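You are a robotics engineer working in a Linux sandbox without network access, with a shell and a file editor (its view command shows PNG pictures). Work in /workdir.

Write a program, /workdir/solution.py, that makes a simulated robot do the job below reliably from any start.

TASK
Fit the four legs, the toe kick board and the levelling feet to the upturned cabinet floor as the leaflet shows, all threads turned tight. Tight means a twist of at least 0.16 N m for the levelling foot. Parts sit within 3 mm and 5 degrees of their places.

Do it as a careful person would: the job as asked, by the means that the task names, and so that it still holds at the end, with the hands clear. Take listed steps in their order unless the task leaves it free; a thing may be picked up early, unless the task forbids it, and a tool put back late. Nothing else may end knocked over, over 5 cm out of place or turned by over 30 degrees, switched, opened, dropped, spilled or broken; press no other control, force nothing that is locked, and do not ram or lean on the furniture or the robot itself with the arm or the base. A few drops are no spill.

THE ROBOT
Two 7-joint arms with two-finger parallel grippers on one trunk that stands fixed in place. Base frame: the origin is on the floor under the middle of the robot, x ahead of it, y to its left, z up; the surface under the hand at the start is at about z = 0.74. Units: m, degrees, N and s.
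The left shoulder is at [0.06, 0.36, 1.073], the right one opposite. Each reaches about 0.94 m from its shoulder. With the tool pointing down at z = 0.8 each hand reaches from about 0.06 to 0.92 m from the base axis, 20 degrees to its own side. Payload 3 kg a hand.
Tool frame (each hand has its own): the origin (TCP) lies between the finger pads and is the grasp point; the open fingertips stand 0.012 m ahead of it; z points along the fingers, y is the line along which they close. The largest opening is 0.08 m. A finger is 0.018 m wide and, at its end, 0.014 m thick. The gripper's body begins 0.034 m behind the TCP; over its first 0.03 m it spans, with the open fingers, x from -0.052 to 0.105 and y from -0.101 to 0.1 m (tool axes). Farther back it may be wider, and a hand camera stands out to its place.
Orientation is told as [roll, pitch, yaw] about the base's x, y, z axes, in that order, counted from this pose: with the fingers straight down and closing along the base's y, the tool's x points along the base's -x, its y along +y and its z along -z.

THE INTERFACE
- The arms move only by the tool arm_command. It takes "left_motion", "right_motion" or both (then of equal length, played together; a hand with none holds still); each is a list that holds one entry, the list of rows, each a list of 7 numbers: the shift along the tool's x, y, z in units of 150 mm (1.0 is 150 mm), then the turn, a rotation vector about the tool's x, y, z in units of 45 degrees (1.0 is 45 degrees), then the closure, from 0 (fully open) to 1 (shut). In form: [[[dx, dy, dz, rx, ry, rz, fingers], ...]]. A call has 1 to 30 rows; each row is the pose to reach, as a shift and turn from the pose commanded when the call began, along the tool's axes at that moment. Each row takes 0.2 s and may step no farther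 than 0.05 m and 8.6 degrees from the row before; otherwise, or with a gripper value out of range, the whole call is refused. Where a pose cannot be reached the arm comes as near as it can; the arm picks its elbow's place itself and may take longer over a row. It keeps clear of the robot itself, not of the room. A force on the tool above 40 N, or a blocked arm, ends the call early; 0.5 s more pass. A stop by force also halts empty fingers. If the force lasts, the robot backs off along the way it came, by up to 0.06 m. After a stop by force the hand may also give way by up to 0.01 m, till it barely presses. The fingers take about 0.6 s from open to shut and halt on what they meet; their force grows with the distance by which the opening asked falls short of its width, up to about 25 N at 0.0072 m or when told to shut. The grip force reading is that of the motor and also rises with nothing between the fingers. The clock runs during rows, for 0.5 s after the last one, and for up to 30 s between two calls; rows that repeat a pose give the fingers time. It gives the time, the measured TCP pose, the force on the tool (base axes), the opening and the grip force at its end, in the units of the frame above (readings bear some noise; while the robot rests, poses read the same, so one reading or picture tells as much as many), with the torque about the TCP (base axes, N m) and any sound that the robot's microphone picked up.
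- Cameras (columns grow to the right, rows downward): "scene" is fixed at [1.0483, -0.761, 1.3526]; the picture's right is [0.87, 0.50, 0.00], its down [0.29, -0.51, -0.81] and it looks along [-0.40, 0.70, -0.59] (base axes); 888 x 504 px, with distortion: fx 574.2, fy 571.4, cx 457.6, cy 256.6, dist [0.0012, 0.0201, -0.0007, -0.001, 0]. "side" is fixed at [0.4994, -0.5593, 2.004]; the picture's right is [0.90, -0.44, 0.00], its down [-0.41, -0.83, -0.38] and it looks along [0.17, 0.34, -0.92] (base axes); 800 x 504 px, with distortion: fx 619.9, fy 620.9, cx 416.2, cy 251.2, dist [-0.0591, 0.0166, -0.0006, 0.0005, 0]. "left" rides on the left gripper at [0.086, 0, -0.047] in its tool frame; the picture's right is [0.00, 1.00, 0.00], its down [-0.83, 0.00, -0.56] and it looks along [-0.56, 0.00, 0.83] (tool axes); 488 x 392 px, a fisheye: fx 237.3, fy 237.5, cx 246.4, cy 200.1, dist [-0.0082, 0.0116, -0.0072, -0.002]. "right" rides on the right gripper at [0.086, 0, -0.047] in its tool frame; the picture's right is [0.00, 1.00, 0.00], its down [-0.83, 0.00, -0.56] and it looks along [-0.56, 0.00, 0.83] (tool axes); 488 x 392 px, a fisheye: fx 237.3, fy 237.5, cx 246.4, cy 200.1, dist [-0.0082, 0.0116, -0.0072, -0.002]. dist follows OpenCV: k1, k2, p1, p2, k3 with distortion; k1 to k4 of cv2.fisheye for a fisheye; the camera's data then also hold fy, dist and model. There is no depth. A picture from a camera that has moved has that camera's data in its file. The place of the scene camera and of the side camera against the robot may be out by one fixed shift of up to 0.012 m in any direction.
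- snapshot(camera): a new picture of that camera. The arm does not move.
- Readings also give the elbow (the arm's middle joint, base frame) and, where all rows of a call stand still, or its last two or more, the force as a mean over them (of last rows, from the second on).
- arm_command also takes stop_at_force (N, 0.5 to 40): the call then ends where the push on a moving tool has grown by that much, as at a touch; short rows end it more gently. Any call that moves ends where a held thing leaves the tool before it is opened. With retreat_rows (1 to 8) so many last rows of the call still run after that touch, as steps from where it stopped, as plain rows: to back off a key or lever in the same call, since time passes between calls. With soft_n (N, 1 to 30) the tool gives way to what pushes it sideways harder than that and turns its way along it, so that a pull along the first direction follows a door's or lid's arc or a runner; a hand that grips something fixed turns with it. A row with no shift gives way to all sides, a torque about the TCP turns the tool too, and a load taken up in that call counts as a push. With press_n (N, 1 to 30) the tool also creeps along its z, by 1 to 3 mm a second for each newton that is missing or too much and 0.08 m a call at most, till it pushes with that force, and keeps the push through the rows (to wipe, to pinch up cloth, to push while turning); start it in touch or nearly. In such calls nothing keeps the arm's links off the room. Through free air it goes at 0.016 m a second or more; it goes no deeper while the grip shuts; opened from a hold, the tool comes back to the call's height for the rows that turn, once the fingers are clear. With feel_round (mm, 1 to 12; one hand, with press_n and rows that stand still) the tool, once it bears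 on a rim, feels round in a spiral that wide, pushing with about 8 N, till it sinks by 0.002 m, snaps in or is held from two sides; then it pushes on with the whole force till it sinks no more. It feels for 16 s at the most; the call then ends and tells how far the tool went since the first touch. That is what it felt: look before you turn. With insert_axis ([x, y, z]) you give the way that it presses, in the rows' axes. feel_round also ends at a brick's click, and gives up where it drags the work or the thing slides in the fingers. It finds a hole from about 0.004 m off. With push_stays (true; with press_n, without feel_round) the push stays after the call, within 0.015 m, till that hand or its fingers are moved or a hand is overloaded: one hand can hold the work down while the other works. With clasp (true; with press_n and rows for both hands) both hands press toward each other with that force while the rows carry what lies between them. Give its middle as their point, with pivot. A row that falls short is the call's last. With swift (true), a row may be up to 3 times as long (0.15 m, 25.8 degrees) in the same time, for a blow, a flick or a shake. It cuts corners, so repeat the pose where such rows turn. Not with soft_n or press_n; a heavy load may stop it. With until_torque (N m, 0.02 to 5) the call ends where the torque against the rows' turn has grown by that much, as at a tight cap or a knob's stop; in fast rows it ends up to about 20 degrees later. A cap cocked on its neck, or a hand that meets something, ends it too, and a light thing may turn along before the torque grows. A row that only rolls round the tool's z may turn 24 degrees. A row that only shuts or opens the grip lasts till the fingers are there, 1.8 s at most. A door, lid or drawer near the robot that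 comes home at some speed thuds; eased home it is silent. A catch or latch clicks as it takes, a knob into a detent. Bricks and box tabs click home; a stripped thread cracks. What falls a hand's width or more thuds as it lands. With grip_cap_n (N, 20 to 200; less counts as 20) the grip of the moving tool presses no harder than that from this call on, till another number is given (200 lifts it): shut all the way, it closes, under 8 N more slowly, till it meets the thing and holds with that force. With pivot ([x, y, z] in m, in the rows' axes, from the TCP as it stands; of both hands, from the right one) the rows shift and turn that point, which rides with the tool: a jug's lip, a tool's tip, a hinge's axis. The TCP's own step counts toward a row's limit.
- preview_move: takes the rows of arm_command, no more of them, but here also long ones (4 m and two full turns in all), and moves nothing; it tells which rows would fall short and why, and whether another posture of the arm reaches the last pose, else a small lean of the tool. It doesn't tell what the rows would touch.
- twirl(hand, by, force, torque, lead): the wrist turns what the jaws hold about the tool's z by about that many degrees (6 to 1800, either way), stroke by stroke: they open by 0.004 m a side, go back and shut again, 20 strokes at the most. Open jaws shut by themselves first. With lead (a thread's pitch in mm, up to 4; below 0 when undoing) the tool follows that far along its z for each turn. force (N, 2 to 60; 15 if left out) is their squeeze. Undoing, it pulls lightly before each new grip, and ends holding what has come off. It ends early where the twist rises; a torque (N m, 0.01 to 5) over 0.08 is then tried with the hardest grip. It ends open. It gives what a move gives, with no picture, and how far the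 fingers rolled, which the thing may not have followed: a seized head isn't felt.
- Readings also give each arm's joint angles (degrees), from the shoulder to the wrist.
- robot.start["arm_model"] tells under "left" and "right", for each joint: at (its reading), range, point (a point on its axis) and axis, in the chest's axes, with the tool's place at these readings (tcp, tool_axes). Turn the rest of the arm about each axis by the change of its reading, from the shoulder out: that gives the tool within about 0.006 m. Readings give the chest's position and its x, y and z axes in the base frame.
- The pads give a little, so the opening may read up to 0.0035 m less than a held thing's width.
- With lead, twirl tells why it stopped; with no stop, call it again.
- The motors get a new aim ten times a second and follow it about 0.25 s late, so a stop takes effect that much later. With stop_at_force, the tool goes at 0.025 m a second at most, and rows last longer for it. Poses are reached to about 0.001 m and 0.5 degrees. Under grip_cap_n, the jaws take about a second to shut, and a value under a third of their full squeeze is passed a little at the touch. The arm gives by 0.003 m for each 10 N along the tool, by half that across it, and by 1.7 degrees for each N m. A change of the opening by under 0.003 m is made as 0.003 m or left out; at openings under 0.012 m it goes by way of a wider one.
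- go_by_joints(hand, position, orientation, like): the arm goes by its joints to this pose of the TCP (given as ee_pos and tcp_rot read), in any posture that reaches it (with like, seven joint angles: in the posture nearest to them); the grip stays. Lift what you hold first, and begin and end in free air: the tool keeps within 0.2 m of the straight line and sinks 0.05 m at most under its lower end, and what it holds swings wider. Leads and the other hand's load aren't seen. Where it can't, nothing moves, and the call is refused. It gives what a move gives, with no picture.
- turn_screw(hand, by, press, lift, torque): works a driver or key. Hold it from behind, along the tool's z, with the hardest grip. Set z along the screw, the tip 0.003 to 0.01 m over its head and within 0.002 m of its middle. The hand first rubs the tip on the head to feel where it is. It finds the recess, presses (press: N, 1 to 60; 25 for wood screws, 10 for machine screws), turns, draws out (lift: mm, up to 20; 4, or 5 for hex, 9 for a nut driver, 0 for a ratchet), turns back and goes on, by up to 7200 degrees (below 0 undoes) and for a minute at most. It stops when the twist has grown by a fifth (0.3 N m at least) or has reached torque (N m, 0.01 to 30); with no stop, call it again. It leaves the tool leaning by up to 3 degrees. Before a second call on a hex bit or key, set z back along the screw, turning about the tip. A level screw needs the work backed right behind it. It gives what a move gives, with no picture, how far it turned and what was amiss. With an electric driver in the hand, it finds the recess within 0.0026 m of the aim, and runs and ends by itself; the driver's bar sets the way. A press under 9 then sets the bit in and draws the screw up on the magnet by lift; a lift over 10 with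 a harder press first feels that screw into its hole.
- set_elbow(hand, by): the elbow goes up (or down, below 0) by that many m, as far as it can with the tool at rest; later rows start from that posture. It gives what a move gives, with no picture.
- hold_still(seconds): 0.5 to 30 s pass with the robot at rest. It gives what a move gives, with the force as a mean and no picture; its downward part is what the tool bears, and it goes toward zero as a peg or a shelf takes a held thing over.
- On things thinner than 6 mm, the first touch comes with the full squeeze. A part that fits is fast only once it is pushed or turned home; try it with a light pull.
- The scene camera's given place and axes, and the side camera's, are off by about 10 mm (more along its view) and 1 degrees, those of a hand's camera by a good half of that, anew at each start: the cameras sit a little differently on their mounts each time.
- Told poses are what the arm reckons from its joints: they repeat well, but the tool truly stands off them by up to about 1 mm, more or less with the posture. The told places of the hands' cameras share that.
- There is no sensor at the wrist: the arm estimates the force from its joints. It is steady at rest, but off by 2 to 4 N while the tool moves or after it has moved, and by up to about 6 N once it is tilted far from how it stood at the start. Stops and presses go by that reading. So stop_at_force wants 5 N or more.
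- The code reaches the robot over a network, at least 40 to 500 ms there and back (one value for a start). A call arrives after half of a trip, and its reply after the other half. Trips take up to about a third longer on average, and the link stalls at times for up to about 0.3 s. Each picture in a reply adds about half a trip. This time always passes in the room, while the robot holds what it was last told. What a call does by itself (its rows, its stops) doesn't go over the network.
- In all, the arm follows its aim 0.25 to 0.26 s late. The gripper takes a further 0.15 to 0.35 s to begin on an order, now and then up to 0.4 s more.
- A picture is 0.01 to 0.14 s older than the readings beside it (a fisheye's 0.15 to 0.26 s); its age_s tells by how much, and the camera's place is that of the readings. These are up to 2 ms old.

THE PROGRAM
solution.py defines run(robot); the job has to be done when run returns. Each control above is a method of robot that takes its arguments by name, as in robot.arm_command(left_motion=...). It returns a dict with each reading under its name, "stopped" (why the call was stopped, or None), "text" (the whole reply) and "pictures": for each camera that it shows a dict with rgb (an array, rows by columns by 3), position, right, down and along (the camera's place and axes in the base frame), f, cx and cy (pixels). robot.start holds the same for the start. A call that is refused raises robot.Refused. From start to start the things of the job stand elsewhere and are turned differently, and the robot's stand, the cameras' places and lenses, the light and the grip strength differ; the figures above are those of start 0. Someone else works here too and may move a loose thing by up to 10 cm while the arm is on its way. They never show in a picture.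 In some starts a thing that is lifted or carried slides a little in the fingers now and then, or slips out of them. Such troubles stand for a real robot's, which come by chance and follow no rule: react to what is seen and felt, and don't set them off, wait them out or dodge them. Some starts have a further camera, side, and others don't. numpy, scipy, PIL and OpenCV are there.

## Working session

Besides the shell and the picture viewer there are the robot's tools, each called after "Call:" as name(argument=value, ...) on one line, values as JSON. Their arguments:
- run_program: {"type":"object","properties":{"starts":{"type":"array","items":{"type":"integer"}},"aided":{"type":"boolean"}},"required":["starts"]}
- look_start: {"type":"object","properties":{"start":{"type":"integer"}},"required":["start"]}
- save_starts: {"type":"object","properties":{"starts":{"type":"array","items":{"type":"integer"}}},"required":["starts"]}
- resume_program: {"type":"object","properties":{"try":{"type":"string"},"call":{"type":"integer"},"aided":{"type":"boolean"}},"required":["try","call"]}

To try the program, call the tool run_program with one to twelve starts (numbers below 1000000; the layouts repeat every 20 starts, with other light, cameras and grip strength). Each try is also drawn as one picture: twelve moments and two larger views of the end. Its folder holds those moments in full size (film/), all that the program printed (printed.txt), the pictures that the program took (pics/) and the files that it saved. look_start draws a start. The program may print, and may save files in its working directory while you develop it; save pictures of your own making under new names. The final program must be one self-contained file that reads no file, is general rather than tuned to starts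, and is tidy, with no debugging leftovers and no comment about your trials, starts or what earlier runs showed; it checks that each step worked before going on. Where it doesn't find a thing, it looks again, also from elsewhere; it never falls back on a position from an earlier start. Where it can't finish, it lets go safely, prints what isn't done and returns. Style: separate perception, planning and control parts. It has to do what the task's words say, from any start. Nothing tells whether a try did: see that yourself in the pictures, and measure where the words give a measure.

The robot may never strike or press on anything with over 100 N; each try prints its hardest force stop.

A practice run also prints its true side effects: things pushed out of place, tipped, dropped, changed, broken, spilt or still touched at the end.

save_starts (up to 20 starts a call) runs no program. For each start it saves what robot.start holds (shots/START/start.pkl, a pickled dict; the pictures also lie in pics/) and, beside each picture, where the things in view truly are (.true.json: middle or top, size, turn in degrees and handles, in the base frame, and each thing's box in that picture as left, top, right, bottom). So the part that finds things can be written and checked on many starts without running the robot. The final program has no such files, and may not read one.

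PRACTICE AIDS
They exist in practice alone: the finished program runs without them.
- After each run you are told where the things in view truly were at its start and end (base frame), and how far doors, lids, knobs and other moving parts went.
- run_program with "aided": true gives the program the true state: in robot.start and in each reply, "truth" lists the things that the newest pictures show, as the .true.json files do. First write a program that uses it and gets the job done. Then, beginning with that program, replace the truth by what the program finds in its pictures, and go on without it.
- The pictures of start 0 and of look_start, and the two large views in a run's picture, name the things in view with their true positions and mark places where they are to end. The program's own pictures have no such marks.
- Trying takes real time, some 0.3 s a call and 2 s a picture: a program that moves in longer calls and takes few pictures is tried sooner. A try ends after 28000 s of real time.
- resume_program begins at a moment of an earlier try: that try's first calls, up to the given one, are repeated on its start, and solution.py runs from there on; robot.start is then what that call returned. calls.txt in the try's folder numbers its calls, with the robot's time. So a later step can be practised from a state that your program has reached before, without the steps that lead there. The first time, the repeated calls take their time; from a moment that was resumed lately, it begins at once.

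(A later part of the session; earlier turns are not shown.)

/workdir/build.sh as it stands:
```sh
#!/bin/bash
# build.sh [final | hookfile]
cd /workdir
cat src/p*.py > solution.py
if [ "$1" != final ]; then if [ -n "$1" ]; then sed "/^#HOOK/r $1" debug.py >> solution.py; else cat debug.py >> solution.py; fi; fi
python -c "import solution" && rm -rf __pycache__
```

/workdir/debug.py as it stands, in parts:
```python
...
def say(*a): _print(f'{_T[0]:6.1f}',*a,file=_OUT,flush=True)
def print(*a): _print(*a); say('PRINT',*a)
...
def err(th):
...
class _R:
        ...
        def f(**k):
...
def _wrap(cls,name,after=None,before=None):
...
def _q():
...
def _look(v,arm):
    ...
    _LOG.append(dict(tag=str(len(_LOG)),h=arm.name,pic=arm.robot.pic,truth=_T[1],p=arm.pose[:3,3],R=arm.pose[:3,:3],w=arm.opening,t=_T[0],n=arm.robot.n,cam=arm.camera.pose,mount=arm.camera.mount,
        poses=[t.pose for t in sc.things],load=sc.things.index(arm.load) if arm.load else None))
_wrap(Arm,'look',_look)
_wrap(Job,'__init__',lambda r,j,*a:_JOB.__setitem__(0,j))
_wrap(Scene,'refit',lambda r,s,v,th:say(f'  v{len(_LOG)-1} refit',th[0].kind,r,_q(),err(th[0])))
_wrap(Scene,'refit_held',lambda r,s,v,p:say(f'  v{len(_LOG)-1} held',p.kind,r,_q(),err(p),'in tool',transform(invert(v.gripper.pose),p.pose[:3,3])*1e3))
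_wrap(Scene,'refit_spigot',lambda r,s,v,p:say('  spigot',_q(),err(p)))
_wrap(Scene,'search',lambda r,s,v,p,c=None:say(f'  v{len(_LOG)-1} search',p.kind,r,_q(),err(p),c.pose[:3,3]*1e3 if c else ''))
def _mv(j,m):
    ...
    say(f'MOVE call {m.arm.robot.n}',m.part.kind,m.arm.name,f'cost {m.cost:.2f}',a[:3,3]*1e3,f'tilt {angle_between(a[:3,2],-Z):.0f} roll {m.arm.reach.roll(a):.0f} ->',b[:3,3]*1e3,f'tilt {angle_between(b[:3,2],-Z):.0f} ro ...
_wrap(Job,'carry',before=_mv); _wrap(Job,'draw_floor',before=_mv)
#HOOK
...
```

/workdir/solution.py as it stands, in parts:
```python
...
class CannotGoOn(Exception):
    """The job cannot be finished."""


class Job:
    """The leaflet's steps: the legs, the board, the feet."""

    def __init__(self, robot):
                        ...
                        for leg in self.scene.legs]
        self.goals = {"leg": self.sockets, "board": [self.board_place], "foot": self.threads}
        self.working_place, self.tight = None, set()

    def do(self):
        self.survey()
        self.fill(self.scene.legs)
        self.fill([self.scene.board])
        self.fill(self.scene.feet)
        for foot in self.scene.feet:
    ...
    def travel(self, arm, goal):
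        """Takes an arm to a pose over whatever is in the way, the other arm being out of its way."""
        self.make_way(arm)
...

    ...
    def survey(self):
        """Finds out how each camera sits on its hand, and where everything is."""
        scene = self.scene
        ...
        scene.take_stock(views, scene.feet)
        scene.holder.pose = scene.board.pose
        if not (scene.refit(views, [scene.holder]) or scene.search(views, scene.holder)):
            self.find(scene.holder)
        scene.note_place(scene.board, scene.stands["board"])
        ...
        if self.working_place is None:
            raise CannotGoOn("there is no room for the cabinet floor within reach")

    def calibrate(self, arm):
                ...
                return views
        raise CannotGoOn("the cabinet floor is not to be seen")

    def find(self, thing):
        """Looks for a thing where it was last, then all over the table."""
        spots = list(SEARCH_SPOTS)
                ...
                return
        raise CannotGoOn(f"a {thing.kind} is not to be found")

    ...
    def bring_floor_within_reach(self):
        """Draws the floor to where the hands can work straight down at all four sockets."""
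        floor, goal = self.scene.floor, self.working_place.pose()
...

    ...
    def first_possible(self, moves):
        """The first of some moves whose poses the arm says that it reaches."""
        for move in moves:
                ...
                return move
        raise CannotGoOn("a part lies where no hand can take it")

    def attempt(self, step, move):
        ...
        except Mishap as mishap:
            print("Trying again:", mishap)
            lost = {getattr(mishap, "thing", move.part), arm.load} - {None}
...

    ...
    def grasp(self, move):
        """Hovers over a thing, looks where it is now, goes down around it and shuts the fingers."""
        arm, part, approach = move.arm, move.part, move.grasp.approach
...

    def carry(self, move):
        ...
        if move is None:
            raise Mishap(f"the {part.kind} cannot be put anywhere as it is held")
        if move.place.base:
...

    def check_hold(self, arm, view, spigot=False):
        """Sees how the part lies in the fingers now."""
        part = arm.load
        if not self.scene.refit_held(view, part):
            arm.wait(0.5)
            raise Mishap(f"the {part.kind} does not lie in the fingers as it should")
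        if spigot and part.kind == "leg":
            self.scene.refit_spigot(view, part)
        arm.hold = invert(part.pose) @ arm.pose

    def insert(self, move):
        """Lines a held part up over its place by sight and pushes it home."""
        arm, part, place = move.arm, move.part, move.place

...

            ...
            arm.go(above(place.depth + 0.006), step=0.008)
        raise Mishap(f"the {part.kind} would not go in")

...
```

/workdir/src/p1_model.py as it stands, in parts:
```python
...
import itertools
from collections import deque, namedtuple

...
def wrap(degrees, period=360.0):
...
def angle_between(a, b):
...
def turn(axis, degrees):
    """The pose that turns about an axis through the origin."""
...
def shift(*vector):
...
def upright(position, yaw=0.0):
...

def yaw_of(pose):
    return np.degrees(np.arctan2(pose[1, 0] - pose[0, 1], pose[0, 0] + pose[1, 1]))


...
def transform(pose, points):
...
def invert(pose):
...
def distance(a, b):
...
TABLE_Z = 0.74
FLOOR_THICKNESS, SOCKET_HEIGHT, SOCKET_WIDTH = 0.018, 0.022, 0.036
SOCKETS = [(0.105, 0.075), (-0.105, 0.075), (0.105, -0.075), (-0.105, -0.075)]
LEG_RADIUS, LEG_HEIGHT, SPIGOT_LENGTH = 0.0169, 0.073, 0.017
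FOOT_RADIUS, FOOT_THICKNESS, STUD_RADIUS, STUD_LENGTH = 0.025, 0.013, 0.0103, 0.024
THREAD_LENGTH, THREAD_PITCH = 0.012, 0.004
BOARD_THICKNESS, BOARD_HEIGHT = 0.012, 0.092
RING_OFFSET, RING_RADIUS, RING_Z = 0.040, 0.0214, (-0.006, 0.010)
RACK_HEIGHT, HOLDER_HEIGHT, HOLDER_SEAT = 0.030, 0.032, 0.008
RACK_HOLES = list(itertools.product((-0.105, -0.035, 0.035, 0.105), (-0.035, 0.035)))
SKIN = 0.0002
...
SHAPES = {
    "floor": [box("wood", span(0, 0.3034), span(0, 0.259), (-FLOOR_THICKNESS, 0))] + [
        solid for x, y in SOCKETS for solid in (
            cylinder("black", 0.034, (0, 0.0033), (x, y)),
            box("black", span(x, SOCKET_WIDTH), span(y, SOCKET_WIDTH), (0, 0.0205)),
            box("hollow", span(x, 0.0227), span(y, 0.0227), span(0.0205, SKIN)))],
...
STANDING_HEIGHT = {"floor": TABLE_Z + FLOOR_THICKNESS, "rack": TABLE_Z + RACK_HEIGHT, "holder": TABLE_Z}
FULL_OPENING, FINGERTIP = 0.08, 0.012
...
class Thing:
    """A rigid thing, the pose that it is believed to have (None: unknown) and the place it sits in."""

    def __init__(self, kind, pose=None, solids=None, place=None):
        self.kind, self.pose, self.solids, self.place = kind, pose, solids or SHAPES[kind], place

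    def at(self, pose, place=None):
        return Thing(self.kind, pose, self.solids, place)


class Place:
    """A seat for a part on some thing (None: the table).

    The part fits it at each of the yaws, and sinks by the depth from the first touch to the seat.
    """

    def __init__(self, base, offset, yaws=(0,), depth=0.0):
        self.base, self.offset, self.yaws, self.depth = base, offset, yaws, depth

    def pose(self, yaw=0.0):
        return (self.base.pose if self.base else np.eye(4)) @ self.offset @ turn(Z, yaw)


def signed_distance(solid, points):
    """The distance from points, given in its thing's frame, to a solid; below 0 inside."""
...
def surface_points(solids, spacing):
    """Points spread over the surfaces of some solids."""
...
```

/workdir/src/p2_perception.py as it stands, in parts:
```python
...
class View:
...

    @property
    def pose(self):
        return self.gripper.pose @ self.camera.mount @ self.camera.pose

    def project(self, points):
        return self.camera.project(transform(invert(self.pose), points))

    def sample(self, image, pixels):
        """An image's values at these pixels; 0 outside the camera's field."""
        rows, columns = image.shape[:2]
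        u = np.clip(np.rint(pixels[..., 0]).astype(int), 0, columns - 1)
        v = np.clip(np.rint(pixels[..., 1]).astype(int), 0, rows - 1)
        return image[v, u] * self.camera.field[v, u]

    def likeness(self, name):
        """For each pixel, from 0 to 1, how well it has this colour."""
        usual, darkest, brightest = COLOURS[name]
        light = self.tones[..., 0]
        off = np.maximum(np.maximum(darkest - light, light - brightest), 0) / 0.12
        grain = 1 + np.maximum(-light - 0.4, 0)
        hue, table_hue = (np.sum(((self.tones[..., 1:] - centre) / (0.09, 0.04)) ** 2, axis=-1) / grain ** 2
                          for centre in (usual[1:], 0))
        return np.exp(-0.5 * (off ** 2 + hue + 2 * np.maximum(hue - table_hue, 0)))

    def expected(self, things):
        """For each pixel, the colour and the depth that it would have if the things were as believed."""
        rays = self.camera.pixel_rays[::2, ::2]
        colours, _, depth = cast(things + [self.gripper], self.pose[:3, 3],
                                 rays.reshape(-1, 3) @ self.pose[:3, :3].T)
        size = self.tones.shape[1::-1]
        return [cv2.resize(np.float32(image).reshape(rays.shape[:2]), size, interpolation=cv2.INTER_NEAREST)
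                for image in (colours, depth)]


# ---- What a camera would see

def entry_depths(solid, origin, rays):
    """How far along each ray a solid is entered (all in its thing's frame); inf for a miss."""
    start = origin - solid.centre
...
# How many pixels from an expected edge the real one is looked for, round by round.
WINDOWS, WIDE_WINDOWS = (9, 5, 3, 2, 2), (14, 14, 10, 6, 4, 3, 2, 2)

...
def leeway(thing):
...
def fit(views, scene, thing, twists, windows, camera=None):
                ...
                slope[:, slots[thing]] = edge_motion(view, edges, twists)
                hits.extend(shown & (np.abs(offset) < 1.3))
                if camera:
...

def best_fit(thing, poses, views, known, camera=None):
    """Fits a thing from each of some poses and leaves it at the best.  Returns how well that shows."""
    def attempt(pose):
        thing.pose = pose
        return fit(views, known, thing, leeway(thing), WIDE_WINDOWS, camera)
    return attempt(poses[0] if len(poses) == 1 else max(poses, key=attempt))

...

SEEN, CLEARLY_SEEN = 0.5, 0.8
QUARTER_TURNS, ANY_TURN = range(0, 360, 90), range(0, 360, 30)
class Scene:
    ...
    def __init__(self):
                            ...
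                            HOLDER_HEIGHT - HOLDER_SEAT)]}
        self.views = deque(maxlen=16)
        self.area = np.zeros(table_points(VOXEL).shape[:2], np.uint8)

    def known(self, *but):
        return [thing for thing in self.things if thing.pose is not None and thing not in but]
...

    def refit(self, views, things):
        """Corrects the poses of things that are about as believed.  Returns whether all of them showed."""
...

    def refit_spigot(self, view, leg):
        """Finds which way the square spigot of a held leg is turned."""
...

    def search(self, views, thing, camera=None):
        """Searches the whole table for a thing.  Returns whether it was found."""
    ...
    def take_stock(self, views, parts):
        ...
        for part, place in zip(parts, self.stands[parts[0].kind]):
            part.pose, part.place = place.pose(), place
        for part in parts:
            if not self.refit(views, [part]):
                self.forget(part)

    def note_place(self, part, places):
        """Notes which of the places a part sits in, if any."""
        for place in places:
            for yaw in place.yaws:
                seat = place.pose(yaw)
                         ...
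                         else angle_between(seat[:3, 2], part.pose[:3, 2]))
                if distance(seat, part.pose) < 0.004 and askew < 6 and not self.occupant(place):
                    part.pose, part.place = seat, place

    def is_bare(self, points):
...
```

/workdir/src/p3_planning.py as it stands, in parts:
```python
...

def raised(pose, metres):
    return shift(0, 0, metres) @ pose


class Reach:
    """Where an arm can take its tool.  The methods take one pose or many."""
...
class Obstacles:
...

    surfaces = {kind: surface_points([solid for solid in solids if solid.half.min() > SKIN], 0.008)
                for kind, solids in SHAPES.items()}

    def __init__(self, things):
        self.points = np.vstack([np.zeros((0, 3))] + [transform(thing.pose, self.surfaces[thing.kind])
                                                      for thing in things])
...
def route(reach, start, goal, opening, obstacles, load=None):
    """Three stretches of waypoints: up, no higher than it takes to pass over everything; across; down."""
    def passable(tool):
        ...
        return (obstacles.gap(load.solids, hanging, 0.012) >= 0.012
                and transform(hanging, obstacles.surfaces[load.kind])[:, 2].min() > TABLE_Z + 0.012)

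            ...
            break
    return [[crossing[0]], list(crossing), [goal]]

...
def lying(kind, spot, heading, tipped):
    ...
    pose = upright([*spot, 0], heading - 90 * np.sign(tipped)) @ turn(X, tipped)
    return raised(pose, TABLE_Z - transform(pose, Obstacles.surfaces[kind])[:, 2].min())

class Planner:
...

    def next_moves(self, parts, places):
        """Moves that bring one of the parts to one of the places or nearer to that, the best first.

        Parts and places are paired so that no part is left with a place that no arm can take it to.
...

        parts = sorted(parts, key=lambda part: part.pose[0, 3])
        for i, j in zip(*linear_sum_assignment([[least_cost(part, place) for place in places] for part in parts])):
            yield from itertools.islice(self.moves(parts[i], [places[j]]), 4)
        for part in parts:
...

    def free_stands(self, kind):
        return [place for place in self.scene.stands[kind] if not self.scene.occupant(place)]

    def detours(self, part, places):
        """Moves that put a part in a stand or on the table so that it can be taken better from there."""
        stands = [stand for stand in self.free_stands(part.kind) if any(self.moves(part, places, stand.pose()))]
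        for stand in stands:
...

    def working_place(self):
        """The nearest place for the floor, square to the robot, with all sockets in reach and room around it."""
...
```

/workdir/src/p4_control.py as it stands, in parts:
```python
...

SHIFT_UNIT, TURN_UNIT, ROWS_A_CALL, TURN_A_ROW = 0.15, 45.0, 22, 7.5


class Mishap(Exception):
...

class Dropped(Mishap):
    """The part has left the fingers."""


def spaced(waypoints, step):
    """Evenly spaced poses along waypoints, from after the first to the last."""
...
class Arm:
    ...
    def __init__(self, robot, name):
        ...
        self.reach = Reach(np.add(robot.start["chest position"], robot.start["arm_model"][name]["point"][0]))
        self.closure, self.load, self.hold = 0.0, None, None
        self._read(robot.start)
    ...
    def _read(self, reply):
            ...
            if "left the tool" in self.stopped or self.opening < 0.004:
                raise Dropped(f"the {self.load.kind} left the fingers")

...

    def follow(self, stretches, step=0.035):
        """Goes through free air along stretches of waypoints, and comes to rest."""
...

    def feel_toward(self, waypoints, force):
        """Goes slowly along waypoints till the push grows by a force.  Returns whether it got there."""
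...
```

View /workdir/pics/m.png

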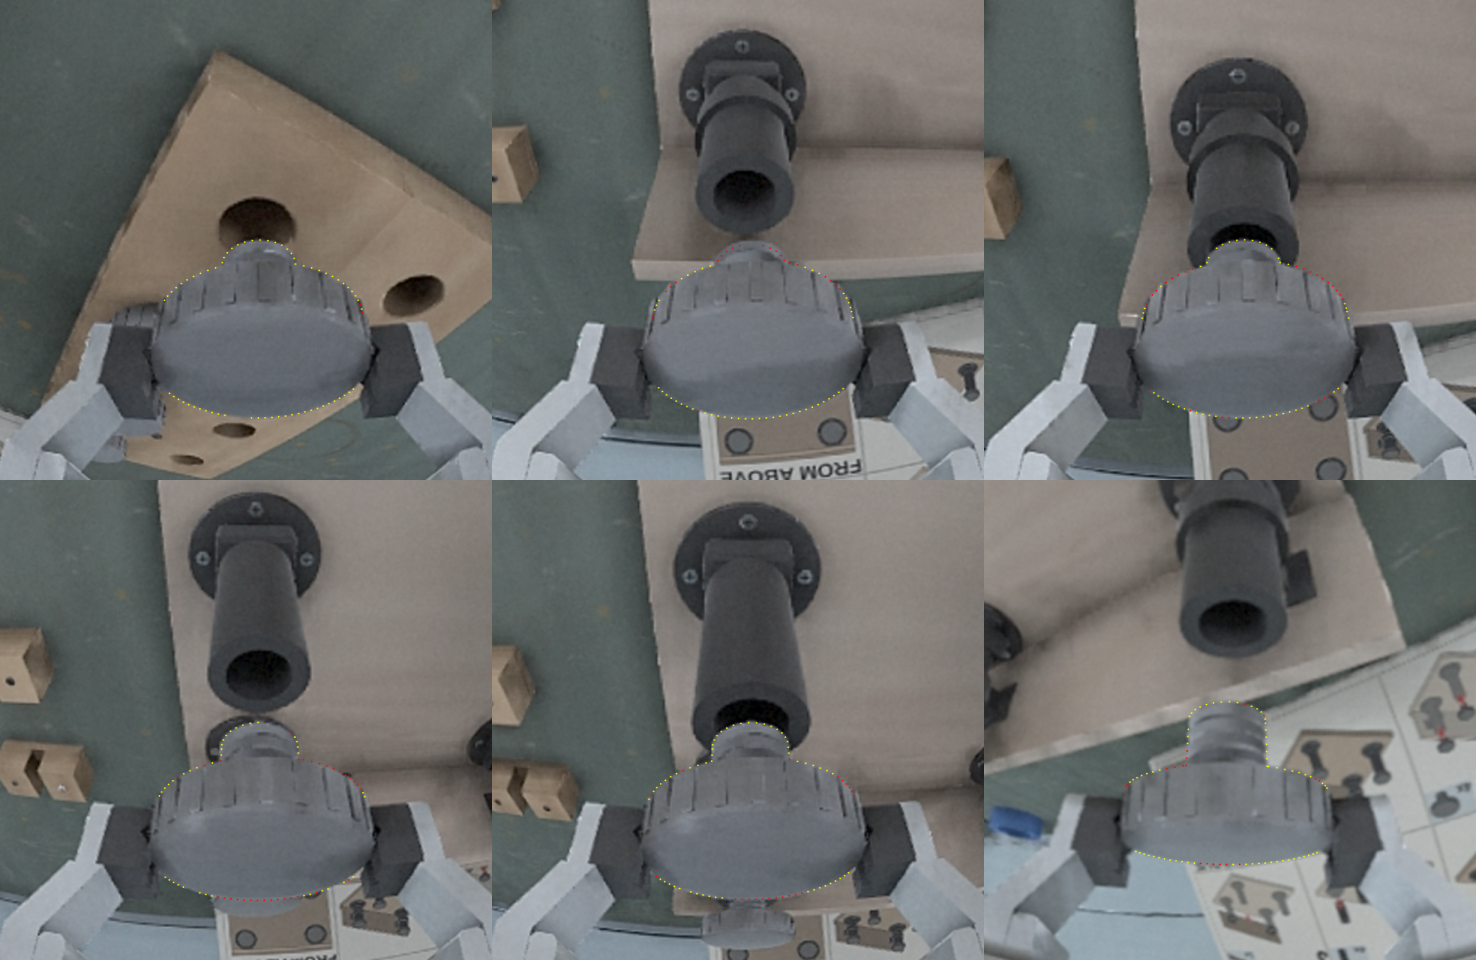

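```bash
cd /workdir
python - <<'E'
import re
p='src/p1_model.py'; s=open(p).read()
s=s.replace('''    def at(self, pose, place=None):
        return Thing(self.kind, pose, self.solids, place)
''','''    def at(self, pose, place=None):
        return Thing(self.kind, pose, self.solids, place)

    @property
    def root(self):
        """The thing on the table that this one sits on, directly or not; else itself."""
        return self.place.base.root if self.place and self.place.base else self
''')
s=s.replace('''    The part fits it at each of the yaws, and sinks by the depth from the first touch to the seat.
    """

    def __init__(self, base, offset, yaws=(0,), depth=0.0):
        self.base, self.offset, self.yaws, self.depth = base, offset, yaws, depth
''','''    The part fits it at each of the yaws, and sinks by the depth from the first touch to the seat.
    On the last of that way it veers by so much along the seat's y.
    """

    def __init__(self, base, offset, yaws=(0,), depth=0.0, veer=0.0):
        self.base, self.offset, self.yaws, self.depth, self.veer = base, offset, yaws, depth, veer
''')
s+='''

SURFACES = {kind: surface_points([solid for solid in solids if solid.half.min() > SKIN], 0.008)
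            for kind, solids in SHAPES.items()}


def gap_to(things, points):
    """The distance from the nearest of some points to the table or to one of the things."""
    return min([points[:, 2].min() - TABLE_Z] + [signed_distance(solid, transform(invert(thing.pose), points)).min()
                                                 for thing in things for solid in thing.solids])
'''
open(p,'w').write(s)

p='src/p3_planning.py'; s=open(p).read()
s=s.replace('''    surfaces = {kind: surface_points([solid for solid in solids if solid.half.min() > SKIN], 0.008)
                for kind, solids in SHAPES.items()}

''','').replace('self.surfaces[','SURFACES[').replace('obstacles.surfaces[','SURFACES[').replace('Obstacles.surfaces[','SURFACES[')
open(p,'w').write(s)

p='src/p2_perception.py'; s=open(p).read()
s=s.replace("hits.extend(shown & (np.abs(offset) < 1.3))","hits.extend(shown & (np.abs(offset) < 0.65 * window))")
s=s.replace("WINDOWS, WIDE_WINDOWS = (9, 5, 3, 2, 2), (14, 14, 10, 6, 4, 3, 2, 2)","WINDOWS, WIDE_WINDOWS, CLOSE_WINDOWS = (9, 5, 3, 2, 2), (14, 14, 10, 6, 4, 3, 2, 2), (9, 5, 3, 3)")
a=s.index("    def refit(self, views, things):"); b=s.index("    def refit_spigot")
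s=s[:a]+'''    def refit(self, views, thing, least=SEEN):
        """Corrects the pose of a thing that is about as believed.  Returns whether it showed."""
        start = thing.pose
        if thing.kind in STANDING_HEIGHT:
            start = upright([*start[:2, 3], STANDING_HEIGHT[thing.kind]], yaw_of(start))
        trial = thing.at(start, thing.place)
        shown = fit(views, self.known(thing), trial, leeway(trial), WINDOWS) >= least
        if shown:
            self.move(thing, trial.pose)
        return shown

    def refit_held(self, view, part):
        """Finds how a part lies in the fingers, where it may have slid.  Returns whether it showed."""
        tool, known = view.gripper.pose, self.known(part)

        def attempt(pose, freedom=1.0, windows=CLOSE_WINDOWS):
            trial = part.at(pose)
            twists = freedoms(tool, (0.002, 0.0007, 0.003), (0.3, 2.5, 0.3))
            if part.kind == "leg":
                twists.append(swing(pose[:3, 2], pose[:3, 3], 4))
            return fit([view], known, trial, freedom * np.array(twists), windows), trial.pose

        unmoved = attempt(part.pose, 0.05, CLOSE_WINDOWS[-2:])
        results = [(unmoved[0] + 0.15, unmoved[1]), attempt(part.pose)]
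        if max(quality for quality, _ in results) < CLEARLY_SEEN:
            results += [attempt(shift(0, 0, -slid) @ tool @ turn(Y, tipped) @ invert(tool) @ part.pose)
                        for slid in np.arange(0, 0.04, 0.004) for tipped in (0, -10, 10)]
        quality, pose = max(results, key=lambda result: result[0])
        if quality >= SEEN:
            part.pose = pose
        return quality >= SEEN

'''+s[b:]
a=s.index("    def search(self"); b=s.index("    def note_place")
s=s[:a]+'''    def search(self, views, thing, guesses=(), camera=None):
        """Searches the whole table for a thing.  Returns whether it was found."""
        known, trial = self.known(thing, *self.riders(thing)), thing.at(None)
        if thing is self.rack:
            trial.solids = thing.solids + [
                solid._replace(centre=solid.centre + place.offset[:3, 3])
                for kind in ("leg", "foot") for place in self.stands[kind] for solid in SHAPES[kind][:1]]
        poses = likely_poses(trial, views, known, self.table_area(), 5)
        if thing.kind not in STANDING_HEIGHT:
            poses += [end_for_end(thing, pose) for pose in poses]
        if best_fit(trial, poses + list(guesses), views, known, camera) < FOUND:
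            return False
        if thing is self.floor:
            facing = -90 if thing.pose is None else yaw_of(thing.pose)
            if abs(wrap(yaw_of(trial.pose) - facing)) > 90:
                trial.pose = trial.pose @ turn(Z, 180)
        self.move(thing, trial.pose)
        return True

    def take_stock(self, views, parts):
        """Notes which of the parts stand in their stands."""
        for part, place in zip(parts, self.stands[parts[0].kind]):
            part.pose, part.place = place.pose(), place
        for part in parts:
            if not self.refit(views, part):
                self.forget(part)

'''+s[b:]
s=s.replace("SEEN, CLEARLY_SEEN = 0.5, 0.8","SEEN, FOUND, CLEARLY_SEEN = 0.5, 0.62, 0.8")
s=s.replace('''        thing.pose = pose
        return fit(views, known, thing, leeway(thing), WIDE_WINDOWS, camera)
''','''        thing.pose = pose
        return fit(views, known, thing, leeway(thing), WIDE_WINDOWS, camera) * could_rest(thing, known)
''')
s=s.replace('''def best_fit(''','''def could_rest(thing, others):
    """Whether a thing touches something that could bear it, and its body lies in no other's."""
    bodies = [Thing(other.kind, other.pose, other.solids[:1]) for other in others]
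    return (gap_to(others, transform(thing.pose, SURFACES[thing.kind])) < 0.006
            and gap_to(bodies, transform(thing.pose, surface_points(thing.solids[:1], 0.008))) > -0.005)


def best_fit(''')
open(p,'w').write(s)
E
cat > src/p5_job.py <<'E'


# =============================================================================================
# The job
# =============================================================================================

HOVER = 0.055
TIGHTENING_TORQUE = 0.3
MOST_STEPS = 90
SEARCH_SPOTS = [(0.72, -0.2), (0.72, 0.1), (0.72, -0.5), (0.72, 0.35), (0.88, -0.3), (0.88, 0.2), (0.7, -0.7)]


class CannotGoOn(Exception):
    """The job cannot be finished."""


class Job:
    """The leaflet's steps: the legs, the board, the feet."""

    def __init__(self, robot):
        self.arms = [Arm(robot, "right"), Arm(robot, "left")]
        self.scene = scene = Scene()
        self.planner = Planner(scene, self.arms)
        self.stages = [scene.legs, [scene.board], scene.feet]
        self.working_place, self.tight, self.passed = None, set(), set()

    def do(self):
        """Takes one step after the other, each chosen from how things stand after the last."""
        self.survey()
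        for _ in range(MOST_STEPS):
            try:
                if not self.step():
                    return
            except Mishap as mishap:
                print("Trying again:", mishap)
        raise CannotGoOn("too much went wrong")

    def step(self):
        """Does what is to be done next.  Returns False when there is nothing left."""
        scene = self.scene
        for arm in self.arms:
            self.free(arm)
        while scene.lost:
            self.find(min(scene.lost, key=scene.things.index))
        for parts in self.stages:
            loose = [part for part in parts if part.place not in scene.goals[part.kind]]
            slack = [part for part in parts if part.kind == "foot" and part not in self.tight]
            if (loose or slack) and not self.planner.is_handy(self.working_place.pose()):
                self.draw_floor()
            elif loose:
                self.passed -= set(parts)
                self.tight -= set(loose)
                self.carry(self.first_possible(self.planner.next_moves(loose)))
            elif slack:
                self.tighten(slack[0])
            elif not self.passed >= set(parts):
                self.inspect(parts)
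            else:
                continue
            return True
        return False

    def left_to_do(self):
        """In words, what has not been done."""
        parts = [part for stage in self.stages for part in stage if part not in self.passed]
        return ", ".join(f"{count} x {kind}" for kind, count in Counter(part.kind for part in parts).items())

    # ---- Getting about

    def travel(self, arm, goal):
        """Takes an arm to a pose over whatever is in the way, the other arm being out of its way."""
        self.make_way(arm)
        self.pass_over(arm, goal)

    def pass_over(self, arm, goal):
        obstacles = Obstacles(self.scene.known(arm.load))
        if not obstacles.admit(arm.reach, goal, arm.opening):
            raise Mishap(f"there is no room where the {arm.name} hand was to go")
        arm.follow(route(arm.reach, arm.pose, goal, arm.opening, obstacles, arm.load))

    def make_way(self, arm=None):
        for other in self.arms:
            if other is not arm and distance(other.pose, other.reach.rest) > 0.02:
                self.pass_over(other, other.reach.rest)

    def nearest_arm(self, position):
        return max(self.arms, key=lambda arm: arm.reach.spare(tool_at([*position[:2], 0.9])))

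    def first_possible(self, moves):
        """The first of some moves whose poses the arm says that it reaches."""
        for move in moves:
            arm = move.arm
            self.make_way(arm)
            pick, put = move.part.pose @ move.grasp.approach, move.place.pose(move.yaw) @ move.grasp.hold
            stops = [arm.pose, raised(pick, HOVER), pick, raised(put, move.place.depth + HOVER), put]
            if arm.can_follow([pose for a, b in zip(stops, stops[1:]) for pose in arm.reach.between(a, b, 6)[1:]]):
                return move
        raise CannotGoOn("a part lies where no hand can take it")

    # ---- Looking

    def look(self, arm):
        self.scene.views.append(arm.look())
        return self.scene.views[-1]

    def look_around(self, spot, arm=None):
        arm, views = arm or self.nearest_arm(spot), []
        arm.aim_opening(FULL_OPENING)
        for pose in arm.reach.vantages(spot):
            self.travel(arm, pose)
            views.append(self.look(arm))
        return views

    def survey(self):
        """Finds out how each camera sits on its hand, and where everything is."""
        scene = self.scene
        views = [view for arm in self.arms for view in self.calibrate(arm)]
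        for thing in (scene.rack, scene.board):
            if not scene.search(views, thing):
                self.find(thing)
        scene.take_stock(views, scene.legs)
        scene.take_stock(views, scene.feet)
        scene.holder.pose = scene.board.pose
        if not (scene.refit(views, scene.holder) or scene.search(views, scene.holder)):
            self.find(scene.holder)
        scene.note_place(scene.board)
        self.working_place = self.planner.working_place()
        if self.working_place is None:
            raise CannotGoOn("there is no room for the cabinet floor within reach")

    def calibrate(self, arm):
        floor = self.scene.floor
        for spot in ([] if floor.pose is None else [floor.pose[:2, 3]]) + SEARCH_SPOTS:
            views = self.look_around(spot, arm)
            if self.scene.search(views, floor, camera=arm.camera):
                return views
        raise CannotGoOn("the cabinet floor is not to be seen")

    def find(self, thing):
        """Looks for a thing where it was last, then all over the table."""
        scene, spots = self.scene, list(SEARCH_SPOTS)
        guesses = [place.pose() for place in scene.free_places(thing.kind)]
        if thing.pose is not None:
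            last = thing.pose[:2, 3]
            spots = [last] + sorted(spots, key=lambda spot: np.linalg.norm(spot - last))
            guesses.append(thing.pose)
        for spot in spots:
            views = self.look_around(spot)
            for other in (scene.floor, scene.rack):
                if other in scene.known(thing):
                    scene.refit(views, other, CLEARLY_SEEN)
            if not scene.search(views, thing, guesses):
                continue
            there = thing.pose[:2, 3]
            if np.linalg.norm(there - spot) < 0.08 or scene.search(self.look_around(there), thing, [thing.pose]):
                scene.note_place(thing)
                return
            scene.lose(thing)
        raise CannotGoOn(f"a {thing.kind} is not to be found")

    def confirm(self, view, thing):
        """Corrects the poses of a thing and of what it sits on.  What isn't there counts as lost."""
        root = thing.root
        root_shown = root is thing or self.scene.refit([view], root)
        if not self.scene.refit([view], thing):
            missing = thing if root_shown else root
            self.scene.lose(missing)
            raise Mishap(f"the {missing.kind} is not where it was")

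    def inspect(self, parts):
        """Looks at some parts from several sides.  What doesn't sit true is to be done again."""
        scene = self.scene
        views = self.look_around(scene.floor.pose[:2, 3])
        if not scene.refit(views, scene.floor):
            scene.lose(scene.floor)
            return
        for part in parts:
            if not scene.refit(views, part):
                scene.lose(part)
            elif scene.sits_true(part):
                self.passed.add(part)
            elif part.kind == "foot":
                self.tight.discard(part)
            else:
                part.place = None

    # ---- Taking and letting go

    def grasp(self, move):
        """Hovers over a thing, looks where it is now, goes down around it and shuts the fingers."""
        arm, part, approach = move.arm, move.part, move.grasp.approach
        arm.aim_opening(move.grasp.opening)
        self.travel(arm, raised(part.pose @ approach, HOVER))
        for _ in range(3):
            before = part.pose
            self.confirm(self.look(arm), part)
            goal = part.pose @ approach
            arm.go(raised(goal, HOVER))
            if distance(before, part.pose) < 0.005:
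                break
        arm.at_work = True
        there = arm.feel_toward([goal], 10) or arm.feel_toward([goal], 12) or distance(arm.pose, goal) < 0.004
        if not (there and arm.shut()):
            self.scene.lose(part)
            raise Mishap(f"the fingers did not get round the {part.kind}")

    def let_go(self, arm):
        """Opens the fingers and draws back."""
        arm.release(min(arm.opening + FINGER_ROOM, FULL_OPENING))
        arm.go(raised(arm.pose, HOVER))
        arm.at_work = False

    def free(self, arm):
        """After a mishap: lowers what a hand still holds till it rests on something, and draws back."""
        if arm.load:
            part = arm.load
            try:
                arm.feel_toward([raised(arm.pose, TABLE_Z + FINGERTIP - arm.pose[2, 3])], 8)
            except Dropped:
                pass
            arm.load = None
            self.scene.lose(part)
        if arm.at_work:
            self.let_go(arm)

    # ---- The floor

    def draw_floor(self):
        """Draws the floor to where the hands can work straight down at all four sockets."""
        floor = self.scene.floor
        move = self.first_possible(self.planner.moves(floor, [self.working_place], grasps=floor_grasps(self.scene)))
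        arm = move.arm
        self.grasp(move)
        hold = invert(floor.pose) @ arm.pose
        arm.feel_toward([pose @ hold for pose in spaced([floor.pose, move.place.pose()], 0.01)], 25)
        self.scene.move(floor, arm.pose @ invert(hold))
        self.let_go(arm)
        self.confirm(self.look(arm), floor)

    # ---- Carrying a part to its place

    def carry(self, move):
        arm, part = move.arm, move.part
        self.grasp(move)
        depth = part.place.depth if part.place else 0.02
        square = move.grasp.approach is move.grasp.hold
        arm.take(part, invert(part.pose) @ arm.pose if square else move.grasp.hold)
        arm.go(raised(arm.pose, depth + 0.015), step=0.008)
        self.check_hold(arm, self.look(arm), spigot=True)
        places = [move.place] + self.scene.free_places(part.kind)
        move = next(filter(None, (self.planner.placing(move, [place], arm.hold) for place in places)), None)
        if move is None:
            raise Mishap(f"the {part.kind} cannot be put anywhere as it is held")
        if move.place.base:
            self.insert(move)
            self.let_go(arm)
            self.confirm(self.look(arm), part)
        else:
            self.travel(arm, raised(move.place.pose(move.yaw) @ arm.hold, 0.03))
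            self.check_hold(arm, self.look(arm))
            arm.feel_toward([raised(move.place.pose(move.yaw) @ arm.hold, -0.001)], 8)
            self.let_go(arm)
            self.scene.lose(part)

    def check_hold(self, arm, view, spigot=False):
        """Sees how the part lies in the fingers now."""
        part = arm.load
        if not self.scene.refit_held(view, part):
            arm.wait(0.5)
            raise Mishap(f"the {part.kind} does not lie in the fingers as it should")
        if spigot and part.kind == "leg":
            self.scene.refit_spigot(view, part)
        arm.hold = invert(part.pose) @ arm.pose

    def insert(self, move):
        """Lines a held part up over its place by sight and pushes it home."""
        arm, part, place = move.arm, move.part, move.place

        def above(height, veer=0.0):
            return place.pose(move.yaw) @ shift(0, veer, height) @ arm.hold

        def line_up(height):
            view = self.look(arm)
            self.check_hold(arm, view)
            self.confirm(view, place.base)
            arm.go(above(height))

        def height():
            return part.pose[2, 3] - place.pose()[2, 3]

        def push(goal, veer=0.0):
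            for force in (10, 15):
                if arm.feel_toward([above(min(height(), 0.006), veer)] * bool(veer) + [above(goal, veer)], force):
                    break
            return height() < goal + 0.0045

        self.travel(arm, above(place.depth + 0.03))
        line_up(place.depth + 0.006)
        for attempt in range(4):
            line_up(place.depth + 0.003)
            if not push(0.006) and attempt:
                self.check_hold(arm, self.look(arm))
                arm.feel_for_hole(15)
            if height() < place.depth - 0.003 and push(-0.002, place.veer * (1 + attempt / 2)):
                part.place = place
                return
            self.check_hold(arm, self.look(arm))
            if height() < 0.0025:
                part.place = place
                return
            arm.go(above(place.depth + 0.006), step=0.008)
        raise Mishap(f"the {part.kind} would not go in")

    # ---- Tightening

    def tighten(self, foot):
        """Turns a foot till the twist rises, with the hand on the axis of the leg's socket."""
        arm = self.nearest_arm(foot.pose[:3, 3])

        def on_top():
            seat = self.scene.true_seat(foot)
            top = raised(seat, max(foot.pose[2, 3] - seat[2, 3], 0) + FOOT_THICKNESS)[:3, 3]
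            return tool_at(top, arm.reach.heading(top))

        arm.aim_opening(2 * FOOT_RADIUS + FINGER_ROOM)
        self.travel(arm, raised(on_top(), 0.04))
        self.confirm(self.look(arm), foot)
        goal = on_top()
        arm.go(raised(goal, 0.02))
        arm.at_work = True
        if not (arm.feel_toward([goal], 10) or arm.feel_toward([goal], 12)):
            raise Mishap("the fingers did not get round the foot")
        for _ in range(3):
            if arm.twirl(720, TIGHTENING_TORQUE):
                self.tight.add(foot)
                break
        foot.pose = raised(foot.pose, self.scene.true_seat(foot)[2, 3] - foot.pose[2, 3])
        arm.go(raised(arm.pose, 0.04))
        arm.at_work = False
        self.confirm(self.look(arm), foot)


def run(robot):
    job = Job(robot)
    try:
        job.do()
    except CannotGoOn as reason:
        print(f"Not done ({reason}): {job.left_to_do()}")
    for arm in job.arms:
        job.free(arm)
    job.make_way()
E
python - <<'E'
p='/workdir/src/p1_model.py'; s=open(p).read()
s=s.replace("from collections import deque, namedtuple","from collections import Counter, deque, namedtuple")
s=s.replace('''    """A rigid thing, the pose that it is believed to have (None: unknown) and the place it sits in."""

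    def __init__(self, kind, pose=None, solids=None, place=None):
        self.kind, self.pose, self.solids, self.place = kind, pose, solids or SHAPES[kind], place
''','''    """A rigid thing, the pose that it is believed to have and the place that it sits in.

    A thing that is lost keeps the pose that it had last, if any.
    """

    def __init__(self, kind, pose=None, solids=None, place=None):
        self.kind, self.pose, self.solids, self.place = kind, pose, solids or SHAPES[kind], place
        self.lost = pose is None
''')
open(p,'w').write(s)
p='/workdir/src/p2_perception.py'; s=open(p).read()
s=s.replace('''        self.views = deque(maxlen=16)
''','''        self.goals = {
            "leg": [Place(self.floor, shift(x, y, SOCKET_HEIGHT), QUARTER_TURNS, SPIGOT_LENGTH) for x, y in SOCKETS],
            "foot": [Place(leg, shift(0, 0, LEG_HEIGHT + THREAD_LENGTH), ANY_TURN, STUD_LENGTH - THREAD_LENGTH)
                     for leg in self.legs],
            "board": [Place(self.floor, shift(0, SOCKETS[0][1] + RING_OFFSET, BOARD_HEIGHT / 2), (0,),
                            SOCKET_HEIGHT + LEG_HEIGHT - BOARD_HEIGHT / 2 - RING_Z[0], FLANGE_VEER)]}
        self.views = deque(maxlen=16)
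''')
a=s.index("    def known(self"); b=s.index("    def refit(self")
s=s[:a]+'''    @property
    def lost(self):
        return [thing for thing in self.things if thing.lost]

    def known(self, *but):
        return [thing for thing in self.things if not thing.lost and thing not in but]

    def free(self, places):
        """Those of the places that are empty and can be used."""
        return [place for place in places if all(thing.place is not place for thing in self.things)
                and not place.base.lost and (place.base.kind != "leg" or place.base.root is self.floor)]

    def free_places(self, kind):
        return self.free(self.goals.get(kind, []) + self.stands.get(kind, []))

    def riders(self, base):
        """All that sits on a thing, and on that."""
        direct = [thing for thing in self.known() if thing.place and thing.place.base is base]
        return direct + [rider for thing in direct for rider in self.riders(thing)]

    def move(self, thing, pose):
        """Notes a new pose for a thing; what sits on it goes along."""
        for rider in self.riders(thing):
            rider.pose = pose @ invert(thing.pose) @ rider.pose
        thing.pose, thing.lost = pose, False

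    def true_seat(self, part):
        """The pose that a part has in its place in the finished work, but for its turn about its axis."""
        if part.kind == "foot":
            return raised(self.true_seat(part.place.base), LEG_HEIGHT)
        return part.place.pose()

    def sits_true(self, part):
        seat = self.true_seat(part)
        off = part.pose[:3, 3] - seat[:3, 3]
        return np.hypot(off[0], off[1]) < 0.0022 and off[2] < 0.0025 and angle_between(part.pose[:3, 2], Z) < 3.5

'''+s[b:]
s=s.replace('''            part.pose, part.place = place.pose(), place
        for part in parts:
            if not self.refit(views, part):
                self.forget(part)
''','''            part.pose, part.place, part.lost = place.pose(), place, False
        for part in parts:
            if not self.refit(views, part):
                part.lose()
''')
s=s.replace('''    def note_place(self, part, places):
        """Notes which of the places a part sits in, if any."""
        for place in places:
''','''    def note_place(self, part):
        """Notes which place a part sits in, if any."""
        for place in self.free_places(part.kind):
''')
s=s.replace('''                if distance(seat, part.pose) < 0.004 and askew < 6 and not self.occupant(place):
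                    part.pose, part.place = seat, place
''','''                off = transform(invert(seat), part.pose[:3, 3])
                sunk = THREAD_LENGTH if place.base.kind == "leg" else 0
                if np.hypot(off[0], off[1]) < 0.004 and -sunk - 0.004 < off[2] < 0.004 and askew < 6:
                    part.pose, part.place = raised(seat, np.clip(off[2], -sunk, 0)), place
                    return
''')
open(p,'w').write(s)
p='/workdir/src/p1_model.py'; s=open(p).read()
s=s.replace('''    @property
    def root(self):''','''    def lose(self):
        self.lost, self.place = True, None

    @property
    def root(self):''')
s=s.replace('''def yaw_of(pose):''','''def raised(pose, metres):
    return shift(0, 0, metres) @ pose


def yaw_of(pose):''')
s=s.replace("RACK_HEIGHT, HOLDER_HEIGHT,","FLANGE_VEER = 0.0012  # takes the board's lower edge past the flanges of the sockets\nRACK_HEIGHT, HOLDER_HEIGHT,")
open(p,'w').write(s)
p='/workdir/src/p3_planning.py'; s=open(p).read()
s=s.replace('''def raised(pose, metres):
    return shift(0, 0, metres) @ pose


''','')
s=s.replace('''    def next_moves(self, parts, places):
        """Moves that bring one of the parts to one of the places or nearer to that, the best first.
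''','''    def next_moves(self, parts):
        """Moves that bring one of the parts to a place in the work or nearer to that, the best first.
''')
s=s.replace('''        parts = sorted(parts, key=lambda part: part.pose[0, 3])
''','''        parts = sorted(parts, key=lambda part: part.pose[0, 3])
        places = self.scene.free(self.scene.goals[parts[0].kind])
''')
s=s.replace('''    def free_stands(self, kind):
        return [place for place in self.scene.stands[kind] if not self.scene.occupant(place)]

''','')
s=s.replace("stands = [stand for stand in self.free_stands(part.kind) if any(self.moves(part, places, stand.pose()))]","stands = [stand for stand in self.scene.free(self.scene.stands[part.kind])\n                  if any(self.moves(part, places, stand.pose()))]")
s=s.replace('''    def working_place(self):''','''    def is_handy(self, working_pose):
        """Whether the floor lies near enough to its working place."""
        pose = self.scene.floor.pose
        return (self.socket_spare(pose) > 0.025 and distance(pose, working_pose) < 0.025
                and abs(wrap(yaw_of(pose) - yaw_of(working_pose))) < 7)

    def working_place(self):''')
open(p,'w').write(s)
p='/workdir/src/p4_control.py'; s=open(p).read()
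s=s.replace("self.closure, self.load, self.hold = 0.0, None, None","self.closure, self.load, self.hold, self.at_work = 0.0, None, None, False")
s=s.replace('''                raise Dropped(f"the {self.load.kind} left the fingers")''','''                part, self.load = self.load, None
                part.lose()
                raise Mishap(f"the {part.kind} left the fingers")''')
s=s.replace('''class Dropped(Mishap):
    """The part has left the fingers."""


''','')
open(p,'w').write(s)
p='/workdir/src/p5_job.py'; s=open(p).read()
import re
s=re.sub(r"(self\.)?scene\.lose\(([\w.]+)\)",r"\2.lose()",s)
s=s.replace('''            part = arm.load
            try:
                arm.feel_toward([raised(arm.pose, TABLE_Z + FINGERTIP - arm.pose[2, 3])], 8)
            except Dropped:
                pass
            arm.load = None
            part.lose()
''','''            arm.load.lose()
            arm.feel_toward([raised(arm.pose, TABLE_Z + FINGERTIP - arm.pose[2, 3])], 8)
''')
s=s.replace('''        scene.holder.pose = scene.board.pose
        if not (scene.refit(views, scene.holder) or scene.search(views, scene.holder)):
''','''        scene.holder.pose = scene.board.pose
        if not (scene.refit(views, scene.holder) or scene.search(views, scene.holder)):
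''')
open(p,'w').write(s)
p='/workdir/debug.py'; s=open(p).read()
s=s.replace("say(f'  v{len(_LOG)-1} refit',th[0].kind,r,_q(),err(th[0])))","say(f'  v{len(_LOG)-1} refit',th.kind,r,_q(),err(th)))").replace("lambda r,s,v,th:say","lambda r,s,v,th,*a:say")
s=s.replace("lambda r,s,v,p,c=None:say(f'  v{len(_LOG)-1} search',p.kind,r,_q(),err(p),c.pose[:3,3]*1e3 if c else '')","lambda r,s,v,p,g=(),camera=None:say(f'  v{len(_LOG)-1} search',p.kind,r,_q(),err(p),camera.pose[:3,3]*1e3 if camera else '')")
s=s.replace("_wrap(Job,'carry',before=_mv); _wrap(Job,'draw_floor',before=_mv)","_wrap(Job,'grasp',before=_mv); _wrap(Job,'tighten',before=lambda j,f:say('TIGHTEN')); _wrap(Job,'inspect',before=lambda j,f:say('INSPECT')); _wrap(Job,'find',before=lambda j,f:say('FIND',f.kind))\n_wrap(Scene,'sits_true',lambda r,s,p:say('     true',r,(p.pose[:3,3]-s.true_seat(p)[:3,3])*1e3))")
s=s.replace("poses=[t.pose for t in sc.things],","poses=[t.pose for t in sc.things],lost=[t.lost for t in sc.things],")
open(p,'w').write(s)
E
./build.sh && grep -n "occupant\|Dropped\|forget" src/*.py
```

```text
(no output)
```

```bash
cd /workdir && python - <<'E'
p='/workdir/src/p5_job.py'; s=open(p).read()
s=s.replace('''            self.confirm(view, place.base)
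            arm.go(above(height))
''','''            self.confirm(view, place.base.root)
            if place.base.place:
                self.scene.refit([view], place.base, CLEARLY_SEEN)
            arm.go(above(height))
''')
s=s.replace('''        arm.follow(route(arm.reach, arm.pose, goal, arm.opening, obstacles, arm.load))
''','''        crossing = route(arm.reach, arm.pose, goal, arm.opening, obstacles, arm.load)
        arm.follow([(crossing[:1], NEAR_STEP), (crossing, FREE_STEP), ([goal], NEAR_STEP)])
''')
s=s.replace("step=0.008","SLOW_STEP")
s=s.replace('''        print(f"Not done ({reason}): {job.left_to_do()}")
    for arm in job.arms:
        job.free(arm)
    job.make_way()
''','''        print(f"Not done, since {reason}: {job.left_to_do()}")
    job.stand_clear()
''')
s=s.replace('''    def left_to_do(self):''','''    def stand_clear(self):
        """Leaves both hands empty and away from the work."""
        for _ in range(3):
            try:
                for arm in self.arms:
                    self.free(arm)
                self.make_way()
                return
            except Mishap as mishap:
                print("While drawing back:", mishap)

    def left_to_do(self):''')
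s=s.replace('''        self.survey()
        for _ in range(MOST_STEPS):''','''        for _ in range(MOST_STEPS):''')
s=s.replace('''        while scene.lost:
''','''        if self.working_place is None:
            self.survey()
        while scene.lost:
''')
open(p,'w').write(s)
p='/workdir/src/p4_control.py'; s=open(p).read()
a=s.index("    def follow("); b=s.index("    def feel_toward")
s=s[:a]+'''    def follow(self, stretches):
        """Goes through free air along stretches, each some waypoints and a step, and comes to rest."""
        poses = [self.pose]
        for waypoints, step in stretches:
            poses += spaced([poses[-1], *waypoints], step)
        poses = poses[1:] + poses[-1:] * 3
        for part in np.array_split(poses, -(-len(poses) // ROWS_A_CALL)):
            self._command(part)
            if self.stopped:
                self.at_work = True
                raise Mishap(f"the {self.name} arm was stopped: {self.stopped}")

    def go(self, goal, step=NEAR_STEP):
        self.follow([([goal], step)])

'''+s[b:]
s=s.replace('''SHIFT_UNIT, TURN_UNIT, ROWS_A_CALL, TURN_A_ROW = 0.15, 45.0, 22, 7.5
''','''SHIFT_UNIT, TURN_UNIT, ROWS_A_CALL, TURN_A_ROW = 0.15, 45.0, 22, 7.5
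FREE_STEP, NEAR_STEP, SLOW_STEP = 0.035, 0.02, 0.008  # metres a row
''')
open(p,'w').write(s)
p='/workdir/src/p3_planning.py'; s=open(p).read()
s=s.replace('''    """Three stretches of waypoints: up, no higher than it takes to pass over everything; across; down."""''','''    """Waypoints from above a start to above a goal, no higher than it takes to pass over everything."""''')
s=s.replace("    return [[crossing[0]], list(crossing), [goal]]","    return list(crossing)")
open(p,'w').write(s)
E
./build.sh
```

```text
(no output)
```

Call:
run_program(starts=[2], aided=true)

```text
start 2: the program ran to its end; ended at 271 s after 93 calls; force stops 0; side effects: none; picture: runs/015_start2/film.png
truly, at the start (base frame, m): cabinet floor middle [0.752, -0.207, 0.76], turned -85.0 degrees; cabinet leg middle [0.655, 0.135, 0.798], turned -90.0 degrees; cabinet leg middle [0.725, 0.135, 0.798], turned -90.0 degrees; cabinet leg middle [0.795, 0.135, 0.798], turned -90.0 degrees; cabinet leg middle [0.865, 0.135, 0.798], turned -90.0 degrees; toe kick board middle [0.76, -0.473, 0.794], turned 180.0 degrees; levelling foot middle [0.655, 0.065, 0.765], turned -90.0 degrees; levelling foot middle [0.725, 0.065, 0.765], turned -90.0 degrees; levelling foot middle [0.795, 0.065, 0.765], turned -90.0 degrees; levelling foot middle [0.865, 0.065, 0.765], turned -90.0 degrees
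truly, at the end (base frame, m): cabinet floor middle [0.752, -0.207, 0.76], turned -85.0 degrees; cabinet leg middle [0.655, 0.135, 0.798], turned -90.0 degrees; cabinet leg middle [0.725, 0.135, 0.798], turned -90.0 degrees; cabinet leg middle [0.795, 0.135, 0.798], turned -90.0 degrees; cabinet leg middle [0.865, 0.135, 0.798], turned -90.0 degrees; toe kick board middle [0.76, -0.473, 0.794], turned 180.0 degrees; levelling foot middle [0.655, 0.065, 0.765], turned -90.0 degrees; levelling foot middle [0.725, 0.065, 0.765], turned -90.0 degrees; levelling foot middle [0.795, 0.065, 0.765], turned -90.0 degrees; levelling foot middle [0.865, 0.065, 0.765], turned -90.0 degrees
Not done, since a board is not to be found: 4 x leg, 1 x board, 4 x foot
```

```bash
cd /workdir && sed -i 's/transform(thing.pose, SURFACES\[thing.kind\])) < 0.006/transform(thing.pose, SURFACES[thing.kind])) < HOLDER_SEAT + 0.004/' src/p2_perception.py && ./build.sh && head -8 runs/015_start2/out.txt
```

```text
  18.7   v3 search floor True q0.98/6 [ 751.3 -206.6  760. ] err[-0.7  0.4 -0. ] y-84.2/-85 t0.1/0 [-4.5 -1.1  2.6]
  45.6   v7 search floor True q0.97/6 [ 751.6 -207.7  760.3] err[-0.4 -0.7  0.3] y-84.8/-85 t0.1/0 [ 0.9  0.7 -3.9]
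  45.6   v7 search rack True q0.79/6 [760.5  99.7 769.6] y-0.1 t0.1 
  45.6   v7 search board False q0.83/11 none 
  45.6 FIND board
  85.5   v11 refit floor True q0.95/1 [ 751.2 -206.9  760.2] err[-0.8  0.1  0.2] y-84.2/-85 t0.2/0
  85.5   v11 refit rack False q0.55/1 [760.5  99.7 769.6] y-0.1 t0.1
  85.5   v11 search board False q0.88/12 none 
```

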